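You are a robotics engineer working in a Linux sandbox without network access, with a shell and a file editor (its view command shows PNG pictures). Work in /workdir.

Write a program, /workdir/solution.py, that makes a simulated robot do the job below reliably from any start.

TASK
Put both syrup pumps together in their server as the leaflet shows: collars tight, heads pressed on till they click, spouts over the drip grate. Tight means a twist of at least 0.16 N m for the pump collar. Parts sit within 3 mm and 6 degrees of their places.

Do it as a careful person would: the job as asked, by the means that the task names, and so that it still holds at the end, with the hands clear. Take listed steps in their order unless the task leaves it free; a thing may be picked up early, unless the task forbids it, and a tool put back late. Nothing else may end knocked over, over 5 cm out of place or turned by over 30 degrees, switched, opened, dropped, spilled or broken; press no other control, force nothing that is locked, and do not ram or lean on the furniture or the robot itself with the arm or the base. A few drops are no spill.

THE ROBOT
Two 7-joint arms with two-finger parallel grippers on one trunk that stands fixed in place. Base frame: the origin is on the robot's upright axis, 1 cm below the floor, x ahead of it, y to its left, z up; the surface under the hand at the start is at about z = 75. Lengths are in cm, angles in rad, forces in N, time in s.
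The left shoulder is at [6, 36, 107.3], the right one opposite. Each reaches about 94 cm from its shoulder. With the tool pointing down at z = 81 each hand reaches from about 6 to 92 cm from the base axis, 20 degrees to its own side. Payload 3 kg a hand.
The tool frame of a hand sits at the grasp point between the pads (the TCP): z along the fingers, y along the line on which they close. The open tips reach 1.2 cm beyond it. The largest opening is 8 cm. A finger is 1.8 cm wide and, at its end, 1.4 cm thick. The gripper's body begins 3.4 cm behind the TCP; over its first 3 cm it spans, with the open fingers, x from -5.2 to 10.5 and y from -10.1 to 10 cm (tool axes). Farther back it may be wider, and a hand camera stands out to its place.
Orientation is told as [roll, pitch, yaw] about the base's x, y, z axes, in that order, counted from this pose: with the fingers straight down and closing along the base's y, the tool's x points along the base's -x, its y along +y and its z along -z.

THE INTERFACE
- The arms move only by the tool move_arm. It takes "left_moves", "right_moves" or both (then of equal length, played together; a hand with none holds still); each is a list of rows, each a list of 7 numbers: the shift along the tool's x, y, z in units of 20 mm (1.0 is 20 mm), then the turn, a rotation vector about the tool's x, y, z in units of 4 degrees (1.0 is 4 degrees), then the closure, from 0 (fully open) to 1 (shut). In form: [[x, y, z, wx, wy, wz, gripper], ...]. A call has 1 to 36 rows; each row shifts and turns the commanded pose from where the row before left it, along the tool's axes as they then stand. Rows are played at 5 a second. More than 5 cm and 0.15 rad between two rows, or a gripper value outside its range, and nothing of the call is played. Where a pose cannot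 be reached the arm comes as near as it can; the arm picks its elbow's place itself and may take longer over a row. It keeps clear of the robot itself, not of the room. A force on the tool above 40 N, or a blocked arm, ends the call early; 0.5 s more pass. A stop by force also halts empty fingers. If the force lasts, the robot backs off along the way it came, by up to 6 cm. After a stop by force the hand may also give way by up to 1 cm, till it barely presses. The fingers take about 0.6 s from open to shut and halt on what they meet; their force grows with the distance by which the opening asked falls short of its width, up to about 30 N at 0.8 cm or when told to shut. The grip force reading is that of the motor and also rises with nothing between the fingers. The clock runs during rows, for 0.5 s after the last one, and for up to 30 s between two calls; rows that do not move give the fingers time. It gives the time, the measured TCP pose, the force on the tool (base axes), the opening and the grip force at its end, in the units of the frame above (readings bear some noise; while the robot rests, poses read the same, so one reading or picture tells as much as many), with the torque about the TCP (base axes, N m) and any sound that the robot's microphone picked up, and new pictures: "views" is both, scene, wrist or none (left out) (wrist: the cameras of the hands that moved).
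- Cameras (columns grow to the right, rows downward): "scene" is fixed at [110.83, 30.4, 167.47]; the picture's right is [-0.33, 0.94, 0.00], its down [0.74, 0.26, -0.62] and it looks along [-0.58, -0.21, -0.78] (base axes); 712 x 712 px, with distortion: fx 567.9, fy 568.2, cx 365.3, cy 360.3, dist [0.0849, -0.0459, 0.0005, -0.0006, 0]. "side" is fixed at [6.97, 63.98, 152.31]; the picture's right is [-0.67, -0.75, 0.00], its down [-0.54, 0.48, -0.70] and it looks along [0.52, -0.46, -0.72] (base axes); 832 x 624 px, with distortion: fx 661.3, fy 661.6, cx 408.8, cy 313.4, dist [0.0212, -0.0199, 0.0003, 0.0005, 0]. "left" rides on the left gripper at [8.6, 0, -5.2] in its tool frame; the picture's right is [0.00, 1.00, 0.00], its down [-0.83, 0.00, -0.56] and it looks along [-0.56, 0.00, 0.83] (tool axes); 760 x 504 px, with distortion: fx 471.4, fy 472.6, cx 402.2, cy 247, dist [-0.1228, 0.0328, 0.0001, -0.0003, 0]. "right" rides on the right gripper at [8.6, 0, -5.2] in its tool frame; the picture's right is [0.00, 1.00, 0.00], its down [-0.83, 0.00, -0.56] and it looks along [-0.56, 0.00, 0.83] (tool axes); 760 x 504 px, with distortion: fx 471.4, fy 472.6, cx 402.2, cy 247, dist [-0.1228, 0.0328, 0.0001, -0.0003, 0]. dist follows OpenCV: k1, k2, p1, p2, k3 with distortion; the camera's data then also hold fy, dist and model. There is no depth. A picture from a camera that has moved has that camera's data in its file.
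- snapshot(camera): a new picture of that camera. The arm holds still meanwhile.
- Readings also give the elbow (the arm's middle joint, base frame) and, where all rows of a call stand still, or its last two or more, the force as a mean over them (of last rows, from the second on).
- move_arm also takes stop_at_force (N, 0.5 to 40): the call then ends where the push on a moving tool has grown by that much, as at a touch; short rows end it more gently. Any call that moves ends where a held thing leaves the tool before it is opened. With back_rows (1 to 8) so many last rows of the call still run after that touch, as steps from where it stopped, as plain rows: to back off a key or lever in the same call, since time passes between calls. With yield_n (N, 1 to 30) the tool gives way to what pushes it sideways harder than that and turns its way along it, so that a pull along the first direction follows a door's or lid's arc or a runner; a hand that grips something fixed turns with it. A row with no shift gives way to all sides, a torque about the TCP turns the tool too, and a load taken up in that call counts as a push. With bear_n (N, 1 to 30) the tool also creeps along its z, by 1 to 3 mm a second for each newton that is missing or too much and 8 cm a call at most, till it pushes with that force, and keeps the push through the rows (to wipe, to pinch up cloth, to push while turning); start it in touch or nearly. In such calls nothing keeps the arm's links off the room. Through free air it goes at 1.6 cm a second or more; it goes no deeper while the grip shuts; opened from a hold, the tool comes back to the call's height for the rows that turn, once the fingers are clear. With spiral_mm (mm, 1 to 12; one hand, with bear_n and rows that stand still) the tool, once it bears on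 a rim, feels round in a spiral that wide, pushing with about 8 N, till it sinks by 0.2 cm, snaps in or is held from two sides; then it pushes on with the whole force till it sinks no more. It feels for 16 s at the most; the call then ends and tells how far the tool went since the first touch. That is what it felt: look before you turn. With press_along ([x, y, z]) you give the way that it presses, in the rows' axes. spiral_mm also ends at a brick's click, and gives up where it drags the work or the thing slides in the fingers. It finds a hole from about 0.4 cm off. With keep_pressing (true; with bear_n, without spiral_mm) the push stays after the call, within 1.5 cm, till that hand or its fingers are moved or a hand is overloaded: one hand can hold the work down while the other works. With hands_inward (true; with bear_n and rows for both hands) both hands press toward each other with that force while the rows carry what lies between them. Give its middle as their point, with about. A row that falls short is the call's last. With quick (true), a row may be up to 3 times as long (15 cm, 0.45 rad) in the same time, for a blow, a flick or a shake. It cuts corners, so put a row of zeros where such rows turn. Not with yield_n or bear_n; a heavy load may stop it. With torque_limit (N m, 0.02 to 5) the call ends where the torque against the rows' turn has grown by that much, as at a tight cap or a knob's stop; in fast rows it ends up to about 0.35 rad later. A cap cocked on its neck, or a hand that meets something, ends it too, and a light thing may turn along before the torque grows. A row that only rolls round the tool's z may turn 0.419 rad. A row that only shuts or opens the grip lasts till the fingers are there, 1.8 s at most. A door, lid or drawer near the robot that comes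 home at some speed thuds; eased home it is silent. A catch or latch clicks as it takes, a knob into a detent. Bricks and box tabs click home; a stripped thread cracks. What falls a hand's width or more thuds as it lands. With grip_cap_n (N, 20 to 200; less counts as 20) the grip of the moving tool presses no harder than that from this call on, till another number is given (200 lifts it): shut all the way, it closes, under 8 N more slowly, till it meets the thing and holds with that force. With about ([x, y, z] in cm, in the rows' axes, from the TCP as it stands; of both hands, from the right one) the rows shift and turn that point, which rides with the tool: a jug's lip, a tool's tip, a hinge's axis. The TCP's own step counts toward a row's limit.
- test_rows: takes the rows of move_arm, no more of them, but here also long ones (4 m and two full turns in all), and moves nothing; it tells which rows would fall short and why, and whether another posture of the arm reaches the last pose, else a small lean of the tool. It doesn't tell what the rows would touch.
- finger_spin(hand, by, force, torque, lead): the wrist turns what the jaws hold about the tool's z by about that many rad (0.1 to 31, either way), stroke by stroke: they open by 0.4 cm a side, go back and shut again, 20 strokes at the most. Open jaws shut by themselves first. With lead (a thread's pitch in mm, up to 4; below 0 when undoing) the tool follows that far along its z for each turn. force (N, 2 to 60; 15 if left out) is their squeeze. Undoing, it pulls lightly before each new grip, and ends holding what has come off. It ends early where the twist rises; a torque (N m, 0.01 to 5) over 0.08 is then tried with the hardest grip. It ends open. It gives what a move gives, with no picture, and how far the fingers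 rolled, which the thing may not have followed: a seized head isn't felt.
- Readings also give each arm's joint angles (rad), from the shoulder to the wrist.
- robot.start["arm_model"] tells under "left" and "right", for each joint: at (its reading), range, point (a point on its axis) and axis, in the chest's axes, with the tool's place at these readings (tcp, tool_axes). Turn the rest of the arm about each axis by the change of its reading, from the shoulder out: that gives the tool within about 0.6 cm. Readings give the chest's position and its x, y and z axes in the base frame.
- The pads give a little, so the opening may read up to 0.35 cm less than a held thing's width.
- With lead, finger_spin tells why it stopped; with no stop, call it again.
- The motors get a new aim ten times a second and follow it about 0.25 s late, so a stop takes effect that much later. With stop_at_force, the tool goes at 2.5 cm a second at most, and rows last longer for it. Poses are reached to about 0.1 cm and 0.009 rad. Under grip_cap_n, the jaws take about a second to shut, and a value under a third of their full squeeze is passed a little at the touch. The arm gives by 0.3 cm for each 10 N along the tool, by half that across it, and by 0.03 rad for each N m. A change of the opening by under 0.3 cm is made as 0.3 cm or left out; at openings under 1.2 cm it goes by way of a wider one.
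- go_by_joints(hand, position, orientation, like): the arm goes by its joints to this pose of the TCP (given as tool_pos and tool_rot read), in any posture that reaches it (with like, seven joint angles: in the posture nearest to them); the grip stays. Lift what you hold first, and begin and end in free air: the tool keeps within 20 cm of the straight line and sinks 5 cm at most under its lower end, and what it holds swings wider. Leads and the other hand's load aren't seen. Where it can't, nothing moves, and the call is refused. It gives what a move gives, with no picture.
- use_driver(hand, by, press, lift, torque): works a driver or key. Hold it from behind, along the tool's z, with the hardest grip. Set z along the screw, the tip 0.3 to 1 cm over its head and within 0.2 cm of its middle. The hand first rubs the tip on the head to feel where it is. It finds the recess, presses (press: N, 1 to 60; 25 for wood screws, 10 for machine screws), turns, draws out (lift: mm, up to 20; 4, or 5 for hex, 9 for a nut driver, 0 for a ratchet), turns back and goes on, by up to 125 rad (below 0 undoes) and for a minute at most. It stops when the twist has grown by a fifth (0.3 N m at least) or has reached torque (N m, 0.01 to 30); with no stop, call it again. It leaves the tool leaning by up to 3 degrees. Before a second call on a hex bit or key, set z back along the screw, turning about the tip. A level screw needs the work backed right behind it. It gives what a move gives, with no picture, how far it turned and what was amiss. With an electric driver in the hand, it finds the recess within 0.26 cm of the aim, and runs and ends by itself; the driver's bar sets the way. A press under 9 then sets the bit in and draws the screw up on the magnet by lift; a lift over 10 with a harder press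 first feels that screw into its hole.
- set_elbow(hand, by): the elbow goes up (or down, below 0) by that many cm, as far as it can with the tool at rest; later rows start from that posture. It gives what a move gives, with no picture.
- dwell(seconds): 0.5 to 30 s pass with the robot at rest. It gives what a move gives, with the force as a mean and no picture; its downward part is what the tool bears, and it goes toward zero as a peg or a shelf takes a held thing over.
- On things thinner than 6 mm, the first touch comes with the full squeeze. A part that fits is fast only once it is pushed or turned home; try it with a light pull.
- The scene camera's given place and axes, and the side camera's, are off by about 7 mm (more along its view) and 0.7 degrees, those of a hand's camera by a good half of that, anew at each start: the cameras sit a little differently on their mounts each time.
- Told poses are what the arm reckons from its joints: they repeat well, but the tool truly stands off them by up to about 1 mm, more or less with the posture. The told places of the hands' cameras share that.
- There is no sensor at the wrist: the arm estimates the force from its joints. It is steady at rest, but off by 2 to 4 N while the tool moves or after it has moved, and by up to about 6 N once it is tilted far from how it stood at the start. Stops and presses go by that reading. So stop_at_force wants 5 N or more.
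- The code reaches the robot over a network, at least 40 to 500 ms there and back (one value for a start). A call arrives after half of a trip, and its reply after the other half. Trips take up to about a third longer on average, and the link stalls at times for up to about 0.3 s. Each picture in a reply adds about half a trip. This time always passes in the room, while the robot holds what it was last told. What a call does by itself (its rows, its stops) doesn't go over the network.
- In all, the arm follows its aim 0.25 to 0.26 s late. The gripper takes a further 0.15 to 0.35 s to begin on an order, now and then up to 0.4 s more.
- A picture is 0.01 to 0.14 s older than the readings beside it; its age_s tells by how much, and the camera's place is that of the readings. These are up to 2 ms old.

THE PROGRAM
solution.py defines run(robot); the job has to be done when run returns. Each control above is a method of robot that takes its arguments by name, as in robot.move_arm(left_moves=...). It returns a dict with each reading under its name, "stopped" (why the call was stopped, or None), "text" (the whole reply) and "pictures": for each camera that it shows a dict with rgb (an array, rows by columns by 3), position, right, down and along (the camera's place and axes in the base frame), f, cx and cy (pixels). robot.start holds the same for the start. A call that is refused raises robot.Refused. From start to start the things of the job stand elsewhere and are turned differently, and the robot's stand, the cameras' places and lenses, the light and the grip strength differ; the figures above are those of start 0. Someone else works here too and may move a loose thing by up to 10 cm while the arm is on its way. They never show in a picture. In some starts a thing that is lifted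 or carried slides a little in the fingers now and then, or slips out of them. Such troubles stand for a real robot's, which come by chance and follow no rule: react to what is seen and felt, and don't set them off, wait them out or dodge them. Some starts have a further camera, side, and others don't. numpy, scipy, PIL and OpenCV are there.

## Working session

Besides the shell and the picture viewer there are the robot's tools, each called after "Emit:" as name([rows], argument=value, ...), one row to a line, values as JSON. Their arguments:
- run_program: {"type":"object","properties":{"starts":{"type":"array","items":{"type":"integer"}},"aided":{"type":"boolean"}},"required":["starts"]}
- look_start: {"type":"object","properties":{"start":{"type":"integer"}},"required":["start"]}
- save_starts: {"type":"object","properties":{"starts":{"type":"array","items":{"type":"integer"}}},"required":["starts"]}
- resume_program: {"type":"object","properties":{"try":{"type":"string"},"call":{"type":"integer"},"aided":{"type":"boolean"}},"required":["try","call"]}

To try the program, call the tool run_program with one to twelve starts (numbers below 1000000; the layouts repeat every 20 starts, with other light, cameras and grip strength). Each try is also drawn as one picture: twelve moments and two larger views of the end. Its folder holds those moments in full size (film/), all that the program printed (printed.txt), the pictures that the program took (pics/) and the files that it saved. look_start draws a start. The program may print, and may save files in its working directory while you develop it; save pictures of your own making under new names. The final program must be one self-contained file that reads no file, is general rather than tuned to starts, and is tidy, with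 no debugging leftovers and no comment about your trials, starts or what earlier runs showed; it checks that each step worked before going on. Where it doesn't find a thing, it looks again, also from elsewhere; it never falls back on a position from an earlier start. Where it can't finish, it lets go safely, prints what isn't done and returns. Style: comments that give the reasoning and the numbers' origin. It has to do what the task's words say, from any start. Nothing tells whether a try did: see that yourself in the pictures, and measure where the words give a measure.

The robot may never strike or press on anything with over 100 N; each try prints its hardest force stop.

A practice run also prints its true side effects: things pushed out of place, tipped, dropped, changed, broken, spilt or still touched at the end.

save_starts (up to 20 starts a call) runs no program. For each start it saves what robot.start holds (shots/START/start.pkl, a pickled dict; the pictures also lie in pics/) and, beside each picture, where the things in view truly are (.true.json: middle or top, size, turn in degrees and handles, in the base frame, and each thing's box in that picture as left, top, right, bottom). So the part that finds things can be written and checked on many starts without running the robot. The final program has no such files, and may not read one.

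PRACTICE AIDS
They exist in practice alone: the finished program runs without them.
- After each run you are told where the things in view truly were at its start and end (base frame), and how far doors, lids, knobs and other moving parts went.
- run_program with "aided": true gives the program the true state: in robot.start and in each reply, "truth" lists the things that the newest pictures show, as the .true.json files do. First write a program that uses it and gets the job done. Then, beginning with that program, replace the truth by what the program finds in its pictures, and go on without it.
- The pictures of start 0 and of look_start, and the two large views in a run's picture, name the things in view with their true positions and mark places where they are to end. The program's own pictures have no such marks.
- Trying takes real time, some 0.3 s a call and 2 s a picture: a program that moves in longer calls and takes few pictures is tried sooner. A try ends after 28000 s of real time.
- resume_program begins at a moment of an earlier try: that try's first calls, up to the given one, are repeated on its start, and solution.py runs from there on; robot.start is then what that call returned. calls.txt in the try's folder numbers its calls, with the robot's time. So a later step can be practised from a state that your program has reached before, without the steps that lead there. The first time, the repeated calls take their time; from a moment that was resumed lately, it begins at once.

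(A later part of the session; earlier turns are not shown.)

```bash
cd /workdir && cat src/d_space.py src/e_arm.py
```

```text
# ---------------------------------------------------------------- free space

class HeightMap:
    """The tops of the known things. What lies above it can also be reached from straight above."""

    CELL = 0.2
    CORNER = np.array([-10.0, -100.0])
    CELLS = (700, 1000)

    def __init__(self, things, table, ceiling=None):
        self.table = table
        self.tops = np.full(self.CELLS, ceiling or -np.inf, np.float32)
        self.grown = {}
        for thing in things:
            outline = apply(thing.pose, lattice(*thing.bounds.T).reshape(-1, 3))
            (i0, j0), (i1, j1) = self.cell(outline.min(0)), self.cell(outline.max(0))
            cells = lattice(np.arange(i0, i1 + 1), np.arange(j0, j1 + 1)).reshape(-1, 2)
            sky = np.c_[self.CORNER + cells * self.CELL, np.full(len(cells), 200.0)]
            depth = cast([thing], sky, np.tile(-Z, (len(cells), 1)))[0]
            self.tops[tuple(cells.T)] = np.maximum(self.tops[tuple(cells.T)], 200 - depth)

    def cell(self, points):
        index = np.rint((points[..., :2] - self.CORNER) / self.CELL).astype(int)
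        return tuple(np.clip(index[..., k], 0, self.CELLS[k] - 1) for k in (0, 1))

    def height(self, points, margin=0.0):
        """The highest top within `margin` of each point; -inf over the bare table."""
        if margin not in self.grown:
            size = 2 * round(margin / self.CELL) + 1
            disc = cv2.getStructuringElement(cv2.MORPH_ELLIPSE, (size, size))
            self.grown[margin] = cv2.dilate(self.tops, disc)
        return self.grown[margin][self.cell(points)]

    def lift_needed(self, clouds, margin):
        """How far each cloud of points has to rise to keep `margin` from every thing."""
        return (self.height(clouds, margin) + margin - clouds[..., 2]).max(-1)

    def is_clear(self, clouds, margin):
        return self.lift_needed(clouds, margin).max() <= 0

    def clearance(self, clouds, over_table):
        """The room that each cloud has, in steps up to 2.4 cm; -1 where it meets something."""
        room = np.full(len(clouds), -1.0)
        alive = np.flatnonzero(clouds[..., 2].min(-1) > self.table + over_table)
        for margin in (0.0, 0.2, 0.4, 0.8, 1.4, 2.4):
            alive = alive[self.lift_needed(clouds[alive], margin) <= 0]
            room[alive] = margin
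        return room


# ---------------------------------------------------------------------- arms

class Chain:
    """An arm's joints, from the robot's own arm model."""

    def __init__(self, start, hand):
        model = start["arm_model"][hand]
        chest = shift(*start["chest position"])
        chest[:3, :3] = np.transpose(start["chest axes"])
        self.at, self.range = np.array(model["at"]), np.array(model["range"])
        self.points = apply(chest, np.array(model["point"]))
        self.axes = unit(np.array(model["axis"]) @ chest[:3, :3].T)
        tool = shift(*model["tcp"])
        tool[:3, :3] = np.transpose(model["tool_axes"])
        self.tool = chest @ tool
        self.shoulder = self.points[0]
        # The two arms are mirror images: their joints count the other way round.
        self.sense = np.sign(self.axes[0, 2])
        self.barred = []  # postures that the robot would not take

    def forward(self, joints):
        """Tool poses, and each joint's point and axis, for a stack of postures."""
        frame = np.tile(np.eye(4), (len(joints), 1, 1))
        link, points, axes = frame.copy(), [], []
        for point, axis, angle in zip(self.points, self.axes, (joints - self.at).T):
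            points.append(frame[:, :3, :3] @ point + frame[:, :3, 3])
            axes.append(frame[:, :3, :3] @ axis)
            link[:, :3, :3] = Rotation.from_rotvec(np.outer(angle, axis)).as_matrix()
            link[:, :3, 3] = point - link[:, :3, :3] @ point
            frame = frame @ link
        return frame @ self.tool, np.stack(points, 1), np.stack(axes, 1)

    def polar(self, poses):
        """Radius and bearing from the shoulder, height, swing (2) and twist of each pose.

        The twist is counted on the branch that the last joint can take, so that a straight
        line in these figures never winds that joint through its stop.
        """
        offset = poses[:, :3, 3] - self.shoulder
        bearing = np.arctan2(offset[:, 1], offset[:, 0])
        along = poses[:, :3, 2]
        swing = unit(np.cross(-Z, along)) * np.arccos(np.clip(-along[:, 2:], -1, 1))
        heading = Rotation.from_rotvec(-swing).apply(-poses[:, :3, 0])
        centre = bearing - self.sense * self.range[6].mean()
        twist = centre + wrap(np.arctan2(heading[:, 1], heading[:, 0]) - centre)
        return np.c_[norm(offset[:, :2]), bearing, poses[:, 2, 3], swing[:, :2], twist]

    def from_polar(self, figures):
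        radius, bearing, height, swing_x, swing_y, twist = figures.T
        poses = np.tile(np.eye(4), (len(figures), 1, 1))
        poses[:, :3, :3] = (Rotation.from_rotvec(np.c_[swing_x, swing_y, 0 * twist])
                            * Rotation.from_rotvec(np.outer(twist, Z))).as_matrix()
        poses[:, :3, 3] = np.c_[self.shoulder[0] + radius * np.cos(bearing),
                                self.shoulder[1] + radius * np.sin(bearing), height]
        return poses @ FINGERS_DOWN

    def solve(self, poses):
        """Elbow-up postures for the poses, and the angle each keeps from its nearest limit."""
        goal = self.polar(poses)
        joints = np.tile([0, 0.1, 0, 2.0, 0, 1.04, 0], (len(poses), 1))
        joints[:, 0] = self.sense * goal[:, 1]
        joints[:, 6] = self.sense * (goal[:, 1] - goal[:, 5])
        begin = self.polar(self.forward(joints)[0])
        begin[:, 5] = goal[:, 5]
        for share in (0.2, 0.4, 0.6, 0.8, 1, 1, 1, 1):
            aim = self.from_polar(begin + share * (goal - begin))
            tool, points, axes = self.forward(joints)
            # Lengths are taken in units of 30 cm, so that they weigh like angles.
            error = np.c_[(aim - tool)[:, :3, 3] / 30, rotation_vector(aim @ inverse(tool))]
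            rates = np.concatenate([np.cross(axes, tool[:, None, :3, 3] - points) / 30, axes], 2)
            rates[:, 2] = 0  # the upper arm's roll stays at zero: the elbow points up
            normal = rates @ rates.transpose(0, 2, 1) + 1e-3 * np.eye(7)
            joints += np.linalg.solve(normal, rates @ error[..., None])[..., 0].clip(-0.6, 0.6)
        slack = np.minimum(joints - self.range[:, 0], self.range[:, 1] - joints).min(1)
        # The arm is straight at an elbow reading of 0.47, and the wrist at a reading of 0.
        slack = np.minimum(slack, np.minimum(joints[:, 3] - 0.55, joints[:, 5] - 0.05))
        # The robot keeps a hand 9 cm from the axis of its own shoulder and 14 cm from the other's.
        hand = apply(poses, hand_skin(6))[..., :2]
        near = [norm(hand - self.shoulder[:2] * (1, mirror)).min(1) < room
                for mirror, room in ((1, 9), (-1, 14))]
        near += [abs(joints - barred).max(1) < 0.3 for barred in self.barred]
        slack = np.where(np.any(near, 0), np.minimum(slack, 0), slack)
        return joints, np.where(norm(error) < 0.01, slack, -1.0)

    def forearm(self, joints):
        """Points on the underside of wrist joint and forearm, whose plate bulges to one side."""
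        _, points, axes = self.forward(joints)
        wrist, back = points[:, 5], unit(points[:, 3] - points[:, 5])
        bulge = axes[:, 5] * self.sense * 7.0
        centres = np.stack([wrist, wrist + bulge, wrist + back * 9, wrist + back * 9 + bulge,
                            wrist + back * 18], 1)
        shell = Ball(np.eye(4), (6.5,) * 3, WHITE).skin(3.3)
        return (centres[:, :, None] + shell[shell[:, 2] <= 0]).reshape(len(joints), -1, 3)


@cache
def hand_skin(step):
    return np.vstack([skin(HAND[:-1], step), skin(HAND[-1:], 2 * step)])


# The force reading is off by up to 4 N in motion, so a touch has to be firmer than that.
TOUCH = 7


class Arm:
    """One arm: its readings, the pose it was last told, its camera and what it holds."""

    def __init__(self, robot, hand, readings):
        self.robot, self.hand, self.readings = robot, hand, readings
        self.side = 1 if hand == "left" else -1
        self.chain = Chain(readings, hand)
        self.camera = Camera(self.picture(), self.pose)
        self.aim = self.pose
        self.opening = min(self.gap, 8.0)
        self.load = None  # the held part, with its pose in the tool's frame
        self.heard = ""

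    def reading(self, name):
        return np.array(self.readings[f"{self.hand}_{name}"], float)

    @property
    def pose(self):
        spin = Rotation.from_euler("xyz", self.reading("tool_rot")).as_rotvec()
        return shift(*self.reading("tool_pos")) @ turn(spin) @ FINGERS_DOWN

    @property
    def gap(self):
        return float(self.reading("finger_gap"))

    def picture(self):
        return self.robot.snapshot(camera=self.hand)["pictures"][self.hand]

    def view(self):
        # A picture is up to 0.14 s older than its pose, so the arm has to come to rest first.
        self.command(self.robot.dwell, self.aim, seconds=0.6)
        return View(self.picture(), self.camera, self.gap, self.load)

    def holds(self, kind):
        """The pads give, so the opening reads up to 0.35 cm less than the part's width."""
        return -0.45 < self.gap - PARTS[kind].width < 0.3

    def command(self, control, aim, **arguments):
        """Makes one call that should end at the aim; returns why it didn't, or None."""
        try:
            reply = control(**arguments)
        except self.robot.Refused as refusal:
            return f"the robot refused ({refusal})"
        self.readings.update(reply)
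        self.heard += str(reply.get("heard") or "")
        # Under its largest loads the arm gives by 1 cm and 0.03 rad.
        short = norm((aim - self.pose)[:3, 3]) > 1.2 or angle_between(aim, self.pose) > 0.04
        trouble = reply["stopped"] or ("the arm fell short" if short else None)
        self.aim = self.pose if trouble else aim
        if self.load and not self.holds(self.load.kind):
            raise Failed(f"the {self.load.kind} is no longer between the fingers")
        return trouble

    def play(self, poses, **options):
        """Runs through the poses; returns why the arm stopped early, or None."""
        for first in range(0, len(poses), 36):
            chunk = poses[first:first + 36]
            steps = inverse(np.array([self.aim, *chunk[:-1]])) @ np.array(chunk)
            rows = np.c_[steps[:, :3, 3] / 2, np.degrees(rotation_vector(steps)) / 4,
                         np.full(len(steps), 1 - self.opening / 8)]
            options[f"{self.hand}_moves"] = rows.tolist()
            if trouble := self.command(self.robot.move_arm, chunk[-1], **options):
                return trouble
        return None

    def move(self, goal, step=3.0):
        """Goes straight to the goal through free air."""
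        self.aim = self.pose
        if trouble := self.play(straight(self.aim, goal, step)):
            raise Failed(trouble)

    def feel(self, goal, step=0.2, force=TOUCH):
        """Goes toward the goal until it meets something; returns the way that is left.

        The stop acts 0.25 s late: at 0.2 cm a row that is 0.25 cm, or 8 N more. The force
        reading can jump by itself, so only a stop that comes again on the spot is a touch.
        """
        onward, left = unit((goal - self.aim)[:3, 3]), np.inf
        while True:
            stopped = self.play(straight(self.aim, goal, step), stop_at_force=force)
            before, left = left, (goal - self.pose)[:3, 3] @ onward
            if stopped:  # the robot's own aim then stays on the line, however the tool has given way
                self.aim = shift(*-onward * left) @ goal
            if not stopped or left < 0.2 or left > before - 0.3:
                return left

    def bear_down(self, force, **options):
        """Presses straight down for 5 s, then eases off."""
        down = (-self.aim[2, :3]).tolist()
        self.play([self.aim] * 25, bear_n=force, press_along=down, **options)
        if self.reading("force")[2] > TOUCH:
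            self.play([self.aim] * 5, bear_n=4, press_along=down)
        self.aim = self.pose

    def set_opening(self, opening, **options):
        self.opening = opening
        self.play([self.aim] * 2, **options)

    def let_go(self):
        self.load = None
        self.set_opening(min(self.gap + SPARE_OPENING, 8.0))

    def body(self, poses):
        """Coarse points on hand, fingers and load."""
        points = [hand_skin(1.8), skin(fingers(max(self.gap, self.opening)), 0.9)]
        if self.load:
            points.append(apply(self.load.pose, skin(self.load.solids, 1.8)))
        return apply(poses, np.vstack(points))

    def plan_swing(self, goal, space):
        """The lowest clear way by the joints from above here to above the goal:
        the lift at the start and the postures at both ends."""
        lifts = np.arange(0.0, 40, 2)
        ends = []
        for pose, least in ((self.aim, -0.1), (goal, 0)):
            poses = np.array([raised(pose, lift) for lift in lifts])
            joints, slack = self.chain.solve(poses)
            usable = (slack > least) & (space.lift_needed(self.body(poses), 2.4) <= 0)
            ends.append(list(zip(lifts[usable], joints[usable])))
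        for (lift, first), (_, last) in sorted(itertools.product(*ends),
                                               key=lambda pair: pair[0][0] + pair[1][0]):
            joints = np.linspace(first, last, 3 + int(abs(last - first).max() / 0.05))
            if (space.is_clear(self.body(self.chain.forward(joints)[0]), 2.0)
                    and space.is_clear(self.chain.forearm(joints), 0.4)):
                return lift, first, last
        raise Failed("the arm finds no clear way")

    def swing(self, first, last):
        """From one posture to the next. Near the other arm go_by_joints refuses ways that rows
        can still take; where they can't either, that posture is not planned again."""
        count = 2 + int(abs(last - first).max() / 0.03)
        poses = self.chain.forward(np.linspace(first, last, count))[0]
        angles = Rotation.from_matrix((poses[-1] @ FINGERS_DOWN)[:3, :3]).as_euler("xyz")
        if self.command(self.robot.go_by_joints, poses[-1], hand=self.hand, like=last.tolist(),
                        position=poses[-1, :3, 3].tolist(), orientation=angles.tolist()):
            nearest = norm((poses - self.aim).reshape(count, -1)).argmin()
            if trouble := self.play(straight(self.aim, poses[nearest], 3) + [*poses[nearest:]]):
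                self.chain.barred.append(last)
                raise Failed(trouble)

    def travel(self, goal, space):
        """Straight up, across and straight down. The way across goes by the joints, because
        over long rows the elbow drifts into postures that run into the joints' limits."""
        lift, first, last = self.plan_swing(goal, space)
        if lift:
            self.move(raised(self.aim, lift))
        # Steps of 1 rad at most keep the tool within the 20 cm that go_by_joints allows.
        postures = np.linspace(first, last, 2 + int(abs(last - first)[:4].max()))
        for pair in itertools.pairwise(postures):
            self.swing(*pair)
        if norm((goal - self.aim)[:3, 3]) > 0.5:
            self.move(goal)
```

```bash
cd /workdir && cat src/f_bench.py src/g_handling.py
```

```text
# ------------------------------------------------------- getting about, looking

def looking(target, distance, yaw, lean, sight=Z):
    """The tool's pose that has the target this far from its camera, along this line of sight."""
    camera = tool_pose((0, 0, 0), yaw, lean) @ CAMERA
    return tool_pose(target - apply(camera, unit(sight) * distance)[0], yaw, lean)


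def lean_of(poses):
    return np.arccos(np.clip(-poses[..., 2, 2], -1, 1))


# Camera place, yaw and lean for the left hand; the right hand mirrors them. Together they
# show every spot within reach from at least three sides.
SURVEY = (((58, 60, 116), -1.57, 0), ((56, 38, 122), -1.57, 0.6), ((56, 10, 122), -1.57, 0.6),
          ((30, 8, 118), -1.2, 0.45), ((28, 32, 118), -0.25, 0.15), ((55, 26, 118), 0, 0),
          ((48, 2, 116), 1.3, 0))
YAWS = np.arange(24) * np.pi / 12
# The share of its edges that a thing has to show to count as seen.
SEEN = 0.33


class Bench:
    """The robot at its table: moves one arm at a time and keeps the scene up to date."""

    def __init__(self, robot):
        readings = dict(robot.start)
        self.arms = [Arm(robot, hand, readings) for hand in ("left", "right")]
        self.scene = Scene()
        self.parked = set()
        self.doubted = set()  # things that were not seen where the scene has them

    def space(self, *ignored, ceiling=None):
        """The height map of all things but the ignored ones."""
        things = self.scene.without(*ignored, *self.scene.all("floor"))
        return HeightMap(things, self.scene.table, ceiling)

    @property
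    def ceiling(self):
        """The height that the hands travel over: that of the tallest part, since any of them
        may have been moved. Before the first look it is that of the leaflet."""
        if not self.scene.things:
            return self.scene.table + 27
        return max(apply(thing.pose, thing.bounds)[:, 2].max()
                   for thing in self.scene.things if thing.kind != "leaflet")

    def park(self, arm):
        if arm not in self.parked:
            arm.travel(tool_pose((22, 72 * arm.side, 112), 0.4 * arm.side),
                       self.space(ceiling=self.ceiling))
            self.parked.add(arm)

    def travel(self, arm, goal):
        for other in self.arms:
            if other is not arm:
                self.park(other)
        self.parked.discard(arm)
        arm.travel(goal, self.space(ceiling=self.ceiling))

    def rate(self, arm, poses, opening, space, hanging=FINGER_TIP):
        """How much room joints, hand and fingers have in each pose, from 0 to 3; -inf where the
        hand, with something `hanging` that far below it, can't come down to it from above."""
        above = poses.copy()
        above[:, 2, 3] = np.maximum(poses[:, 2, 3], self.ceiling + hanging + 5)
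        joints, slack = arm.chain.solve(poses)
        for higher in (above, (poses + above) / 2):
            slack = np.minimum(slack, arm.chain.solve(higher)[1])
        scores, able = np.full(len(poses), -np.inf), slack > 0.06
        if able.any():
            hand = np.minimum(space.clearance(apply(poses[able], hand_skin(0.9)), 0.6),
                              space.clearance(arm.chain.forearm(joints[able]), 0.6))
            tips = space.clearance(apply(poses[able], skin(fingers(opening), 0.45)), 0.1)
            room = np.minimum([slack[able] / 0.4, hand / 1.4, tips / 0.8], 1).sum(0)
            scores[able] = np.where((hand >= 0.4) & (tips >= 0), room, -np.inf)
        return scores

    def look(self, arm):
        """Takes a picture and makes sure that nothing in it has left its place."""
        view = arm.view()
        self.doubt(*self.scene.vanished(view))
        return view

    def doubt(self, *things):
        if things:
            self.doubted |= {self.scene.server if thing.fitted else thing for thing in things}
            raise Failed(f"the {things[0].kind} is not seen where it was")

    def face(self, arms, thing, distance, used_eyes=()):
        """Brings a camera to where it sees the thing freely and from a new side; returns the arm."""
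        target = thing.middle
        # A held part hides the picture's middle, but not its upper left.
        sight = np.array([-0.55, -0.2, 1]) if any(arm.load for arm in arms) else Z
        poses = np.array([looking(target, distance + extra, yaw, lean, sight) for extra in (0, 8)
                          for lean in (0, 0.3, 0.6, -0.3) for yaw in YAWS])
        eyes = (poses @ CAMERA)[:, :3, 3]
        points = apply(thing.pose, Search.template(Thing(thing.kind, UPRIGHT))[0][:20])
        sights = (points - eyes[:, None]).reshape(-1, 3)
        depth = cast(self.scene.without(*self.scene.with_contents(thing)),
                     np.repeat(eyes, len(points), 0), unit(sights))[0]
        merit = (4 * (depth > norm(sights)).reshape(len(eyes), -1).mean(1)
                 - 0.5 * lean_of(poses) - 0.02 * norm(eyes - target))
        for eye in used_eyes:
            merit += 3 * np.minimum(norm(unit(eyes - target) - unit(eye - target)), 0.75)
        space, options = self.space(ceiling=self.ceiling), []
        for arm in arms:
            joints, slack = arm.chain.solve(poses)
            usable = (slack > 0.1) & (space.lift_needed(arm.body(poses), 2.4) <= 0)
            usable &= space.lift_needed(arm.chain.forearm(joints), 2.4) <= 0
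            if arm.load:  # should it slip, it is to land on the table
                usable &= self.scene.inside_border(poses[:, :3, 3]) > 3
            way = abs(joints - arm.reading("joint angles")).max(1)
            scores = merit + 3 * np.minimum(slack, 0.3) - 0.2 * way
            options += [(scores[k], arm, poses[k]) for k in np.flatnonzero(usable)]
        if not options:
            raise Failed(f"no camera can be brought to the {thing.kind}")
        _, arm, pose = max(options, key=lambda option: option[0])
        self.travel(arm, pose)
        return arm

    def look_around(self, arms, thing, distance, count):
        views = []
        for _ in range(count):
            arms = [self.face(arms, thing, distance, [view.eye for view in views])]
            views.append(arms[0].view())
        return views

    def survey(self, offset=0):
        """Pictures of the whole table, from places moved by the offset."""
        views = []
        for arm in self.arms:
            for eye, yaw, lean in SURVEY:
                eye = (eye + offset * np.array([1, -1, -0.5])) * (1, arm.side, 1)
                self.travel(arm, looking(eye, 0, (yaw + offset / 20) * arm.side, lean))
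                views.append(arm.view())
        return views

    def find_everything(self):
        views = self.survey()
        self.scene.calibrate(views)
        for offset in (4, -4):
            if set(self.scene.missing()) & {"server", *PARTS}:
                self.scene.find_missing(self.survey(offset))
        for kind in set(self.scene.missing()) & {"server", *PARTS}:
            raise Failed(f"a {kind} is nowhere to be seen")


# ------------------------------------------------------------------- handling

@dataclass
class Part:
    """How a kind of part is handled. Heights are those of its underside over the table."""
    width: float  # between the pads
    tips: float  # from its underside up to the fingertips
    hover: float  # where it is lined up, about 1 cm over the first thing it will meet
    release: float  # where it is let go
    short: float  # how far short of that it may stop and still be safe to let go
    seat: float  # where it ends


BORE_BOTTOM, NECK_TOP, STEM_TOP = 3.75, 13.35, 18.55
PARTS = {
    "grate": Part(5.6, 0.4, 4.0, 1.45, 0.9, RECESS_FLOOR),
    # It is held by its neck and hangs by its lid on the server's top.
    "barrel": Part(3.4, 10.1, SERVER_TOP + 1.2, 1.75, 0.35, 1.75),
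    # Ball and spring are let go with the fingertips just over the neck and slide down the bore.
    "ball": Part(1.6, 0.2, NECK_TOP + 1.2, NECK_TOP + 0.1, 1.0, 3.0),
    "spring": Part(2.24, 2.4, NECK_TOP + 0.9, NECK_TOP - 2.1, 1.2, 5.2),
    "plunger": Part(1.4, 6.6, NECK_TOP + 0.9, 9.75, 2.8, 9.75),
    # The collar is let go on the stem just before the stem's top would meet the palm.
    "collar": Part(4.6, 0.4, STEM_TOP + 0.9, 14.0, 2.0, 11.7),
    "head": Part(3.4, 0.6, STEM_TOP + 0.9, 17.1, 0.8, 17.1),
}
# The fingers open this much wider than a part: four times the cameras' error on each side.
SPARE_OPENING = 1.3
# Flat pads fix a part only across themselves: it can slide and tilt along them, or turn on
# its own axis. Here y is the line on which the jaws close, and z the part's axis.
IN_THE_HAND = (0.5, 0.1, 0.5, 0, 0.2, 0.1)
END_FOR_END = shift(z=4.5) @ turn(X * np.pi)  # a spring is the same either way up
LEANS = (0, 0.2, -0.2, 0.4, -0.4, 0.6, -0.6, 0.8, -0.8)
# A grip this far off a part's axis takes it lying down with the camera still clear of the table.
STEEPEST = 1.15


@cache
def grips(kind):
    """The tool's poses in the frame of the upright part."""
    spots = {"grate": [(x, yaw) for x in (-8, 0, 8) for yaw in (0, np.pi)],
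             # The spout has to pass between the fingers.
             "head": [(0, yaw) for yaw in YAWS if abs(np.sin(yaw)) > 0.8],
             }.get(kind, [(0, yaw) for yaw in YAWS])
    return np.array([tool_pose((x, 0, PARTS[kind].tips + tip_depth(lean)), yaw, lean)
                     for lean in (*LEANS, STEEPEST) for x, yaw in spots])


def tip_depth(lean):
    """How far the lowest corner of a 1.8 cm wide fingertip lies under the tool's point."""
    return FINGER_TIP * np.cos(lean) + 0.9 * abs(np.sin(lean))


def spun(pose, kind):
    """The pose in all the turns about its own axis in which the part looks the same."""
    period = RESTS[kind][0][1] or YAWS[1]
    return np.array([pose @ turn(Z * yaw) for yaw in np.arange(0, 2 * np.pi - 1e-6, period)])


class Handling(Bench):
    """Picking parts up, lining them up and putting them down."""

    def pick_poses(self, part):
        """The tool's poses that take the part as it rests, with level jaws clear of the ground."""
        poses = part.pose @ grips(part.kind)
        if part.kind == "spring":
            poses = np.vstack([poses, part.pose @ END_FOR_END @ grips(part.kind)])
        if part.lies:  # across its middle, good only for laying it somewhere else
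            bearing = np.arctan2(*part.pose[1::-1, 2])
            poses = np.vstack([poses, [tool_pose(part.middle, bearing + yaw, lean)
                                       for yaw in (0, np.pi) for lean in LEANS]])
        poses = poses[(abs(poses[:, 2, 1]) < 0.05) & (lean_of(poses) < 0.9)]
        lowest = self.scene.ground(part.middle) + 0.2 + tip_depth(lean_of(poses))
        poses[:, 2, 3] = np.maximum(poses[:, 2, 3], lowest)
        itself = HeightMap([part], self.scene.table)
        return poses[itself.lift_needed(apply(poses, hand_skin(0.9)), 0.8) <= 0]

    @staticmethod
    def holds_for(part, picks):
        """The part's pose in the tool for each pick; a spring's free end is to go down."""
        holds = inverse(picks) @ part.pose
        if part.kind == "spring":
            holds[holds[:, 2, 2] > 0] @= END_FOR_END
        return holds

    def rate_places(self, arm, kind, holds, targets, space):
        """The rating of the tool's pose for each hold (rows) and target (columns)."""
        poses = (targets[None] @ inverse(holds)[:, None]).reshape(-1, 4, 4)
        _, first, back = np.unique((poses + 1e-4).round(2).reshape(-1, 16) + 0.0, axis=0,
                                   return_index=True, return_inverse=True)
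        scores = self.rate(arm, poses[first], PARTS[kind].width + SPARE_OPENING, space,
                           PARTS[kind].tips + FINGER_TIP) - lean_of(poses[first])
        return scores[back].reshape(len(holds), len(targets))

    def plan(self, parts, targets, *ignored):
        """The best part, arm and grip to bring one of the parts to one of the targets, or None."""
        best, plan = -np.inf, None
        for part in parts:
            kind, space, picks = part.kind, self.space(part, *ignored), self.pick_poses(part)
            for arm in self.arms if len(picks) and len(targets) else ():
                scores = self.rate(arm, picks, PARTS[kind].width + SPARE_OPENING, space,
                                   PARTS[kind].tips + FINGER_TIP) - lean_of(picks)
                able = np.flatnonzero(np.isfinite(scores))
                if len(able) == 0:
                    continue
                holds = self.holds_for(part, picks[able])
                scores = scores[able] + self.rate_places(arm, kind, holds, targets, space).max(1)
                if kind == "head":  # a spout that points to the camera can be measured in the hand
                    scores -= 0.5 * holds[:, 0, 1]
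                scores -= 0.1 * (arm in self.parked)
                if scores.max() > best:
                    best, plan = scores.max(), (part, arm, picks[able[scores.argmax()]])
        return plan

    def pick(self, part, arm, pose):
        """Looks at the part from the side and from just above the grip, then takes it."""
        opening = PARTS[part.kind].width + SPARE_OPENING
        self.face([arm], part, 26 + part.radius, [(raised(pose, 6) @ CAMERA)[:3, 3]])
        arm.set_opening(opening)
        views, planned = [], pose
        for _ in range(2):
            if views:
                self.travel(arm, raised(pose, 6))
            views.append(self.look(arm))
            before = part.pose
            self.scene.refine(part, views)
            if self.scene.support([part], views[-1:]) < SEEN:
                self.doubt(part)
            pose = part.pose @ inverse(before) @ pose
        if norm((pose - planned)[:3, 3]) > 0.3 and np.isinf(
                self.rate(arm, pose[None], opening, self.space(part))[0]):
            raise Failed(f"seen from close by, the grip on the {part.kind} has too little room")
        arm.move(raised(pose, 4))
        if arm.feel(pose, 0.5) > 0.5:
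            raise Failed(f"the hand met something on its way to the {part.kind}")
        arm.set_opening(0, grip_cap_n=200)
        if not arm.holds(part.kind):
            self.doubt(part)
        self.scene.things.remove(part)
        hold = self.holds_for(part, arm.pose[None])[0]
        # The jaws have drawn it to their middle.
        arm.load = Thing(part.kind, shift(y=-hold[1, 3]) @ hold)

    def free_spots(self, kind):
        """Poses on the bare table, away from other things, where both arms reach the part.
        A lying part's top points to the robot, with room for the hand to take it there."""
        spots = lattice(np.arange(30.0, 80, 4), np.arange(-40.0, 44, 4), [self.scene.table])
        spots = spots.reshape(-1, 3)
        edges = np.vstack([apply(thing.pose, skin(thing.solids, 2))[:, :2]
                           for thing in self.scene.things if thing.kind != "floor"])
        room = np.minimum(norm(spots[:, None, :2] - edges).min(1), self.scene.inside_border(spots))
        reach = np.max([norm((spots - arm.chain.shoulder)[:, :2]) for arm in self.arms], 0)
        # Round the server the hands need more room than elsewhere.
        room = np.minimum(room, norm(spots - self.scene.server.position) / 2 - 2)
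        merit, poses = np.minimum(room, 13) - np.maximum(reach - 74, 0), []
        for _ in range(4):
            spot = spots[merit.argmax()]
            merit[norm(spots - spot) < 7] = -np.inf
            poses += [shift(*spot) @ turn(Z * yaw) @ shift(*-Thing(kind, rest).middle[:2]) @ rest
                      for rest, _ in RESTS[kind] for yaw in YAWS]
        poses, space = np.array(poses), self.space()
        bodies = apply(poses, skin(SHAPES[kind], 0.9))
        poses = poses[np.isinf(space.height(bodies, 1.4)).all(1)
                      & (self.scene.inside_border(bodies).min(1) > 2)]
        by_the_top = poses @ tool_pose(Z * (PARTS[kind].tips + FINGER_TIP), np.pi / 2, STEEPEST)
        laid = poses[(poses[:, 0, 2] < -0.3)
                     & (space.lift_needed(apply(by_the_top, hand_skin(1.8)), 0.8) <= 0)]
        return np.vstack([poses[poses[:, 2, 2] > 0.9], laid, laid @ turn(Z * np.pi)])

    def carry(self, arm, targets, height):
        """Brings the held part to this height over the handiest target; returns its index."""
        scores = self.rate_places(arm, arm.load.kind, arm.load.pose[None], targets, self.space())[0]
        if np.isinf(scores.max()):
            raise Failed(f"the {arm.load.kind} can't be brought to its place in this grip")
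        goals = targets @ inverse(arm.load.pose)
        index = np.argmax(scores - 0.05 * angle_between(arm.aim, goals))
        self.travel(arm, raised(goals[index], height))
        return index

    def measure_load(self, arm, view):
        """Finds how the part sits in the fingers now, since it may have slid."""
        if arm.load.kind in ("ball", "spring"):
            return  # from so near they show no plain outline, but they have room in the bore
        part = view.in_hand.pop()
        across, axis = view.tool[:3, 1], part.pose[:3, 2]
        support = self.scene.fit([part], [view], 1.2, IN_THE_HAND,
                                 np.c_[np.cross(across, axis), across, axis])
        view.in_hand.append(part)
        arm.load.pose = inverse(view.tool) @ part.pose
        return support

    def put_down(self, arm, spots=None):
        """Stands the held part on a free spot of the table."""
        kind = arm.load.kind
        spots = self.free_spots(kind) if spots is None else spots
        target = spots[self.carry(arm, spots, 5)]
        self.measure_load(arm, arm.view())
        goal = target @ inverse(arm.load.pose)
        arm.move(raised(goal, 1.5))
        arm.feel(raised(goal, -0.2))
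        self.scene.things.append(Thing(kind, target))
        arm.let_go()

    def move_aside(self, part, arm, pose):
        spots = self.free_spots(part.kind)  # while its present spot still counts as taken
        self.pick(part, arm, pose)
        self.put_down(arm, spots)

    def fetch(self, kind, targets):
        """Returns an arm that holds a part of this kind in a grip that suits the targets."""
        for arm in self.arms:
            if arm.load and arm.load.kind == kind:
                return arm
            if arm.load:
                self.put_down(arm)
        wanted = [part for part in self.scene.all(kind) if not part.fitted]
        if plan := self.with_room(partial(self.plan, wanted, targets), wanted):
            self.pick(*plan)
            return plan[1]
        # No grip serves both ends of the way, so the part has to change hands or grips.
        if plan := self.with_room(partial(self.plan, wanted, self.free_spots(kind)), wanted):
            self.move_aside(*plan)
            raise Failed(f"the {kind} was put down to be taken anew")
        raise Failed(f"no hand can get at the {kind}")

    def with_room(self, planner, needed=()):
        """What the planner finds once the loose parts in its way are moved aside, or None if
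        that wouldn't help. The planner is called with the things that it may ignore."""
        loose = [part for part in self.scene.all(*PARTS) if not part.fitted and part not in needed]
        if plan := planner():
            return plan
        if not planner(*loose):
            return None
        for part in sorted(loose, key=lambda part: not part.lies):
            others = [other for other in loose if other is not part]
            if planner(*others):
                loose = others
        for part in loose:
            if plan := self.plan([part], self.free_spots(part.kind)):
                self.move_aside(*plan)
        return planner()

    def seek(self, thing):
        """Finds a doubted thing again: near its old place, else on the whole table."""
        busy = [arm for arm in self.arms if arm.load]
        views = self.look_around(busy or self.arms, thing, 32 + thing.radius, 3)
        # It may have been moved by 10 cm, and a dropped part may roll a little farther.
        if self.scene.find_again(thing, views, thing.position[:2], (16, 16)):
            return
        for arm in busy:
            self.put_down(arm)
        if not self.scene.find_again(thing, self.survey()):
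            if thing.kind in ("server", *PARTS):
                raise Failed(f"the {thing.kind} is nowhere to be seen")
            self.scene.things.remove(thing)

    def recover(self):
        """After a failure: finds what was lost or moved. Where nothing was, the grip may be at
        fault, so a held part is put down to be taken anew."""
        for arm in self.arms:
            if arm.load and not arm.holds(arm.load.kind):
                lost = Thing(arm.load.kind, shift(*arm.pose[:2, 3], self.scene.table))
                self.scene.things.append(lost)
                self.doubted.add(lost)
                arm.load = None
            if arm.load and not self.doubted:
                self.put_down(arm)
            if not arm.load and arm.opening == 0:
                arm.let_go()
        # Large things first, since small ones may stand on them or behind them.
        for thing in sorted(self.doubted, key=lambda thing: -thing.radius):
            self.seek(thing)
            self.doubted.remove(thing)
```

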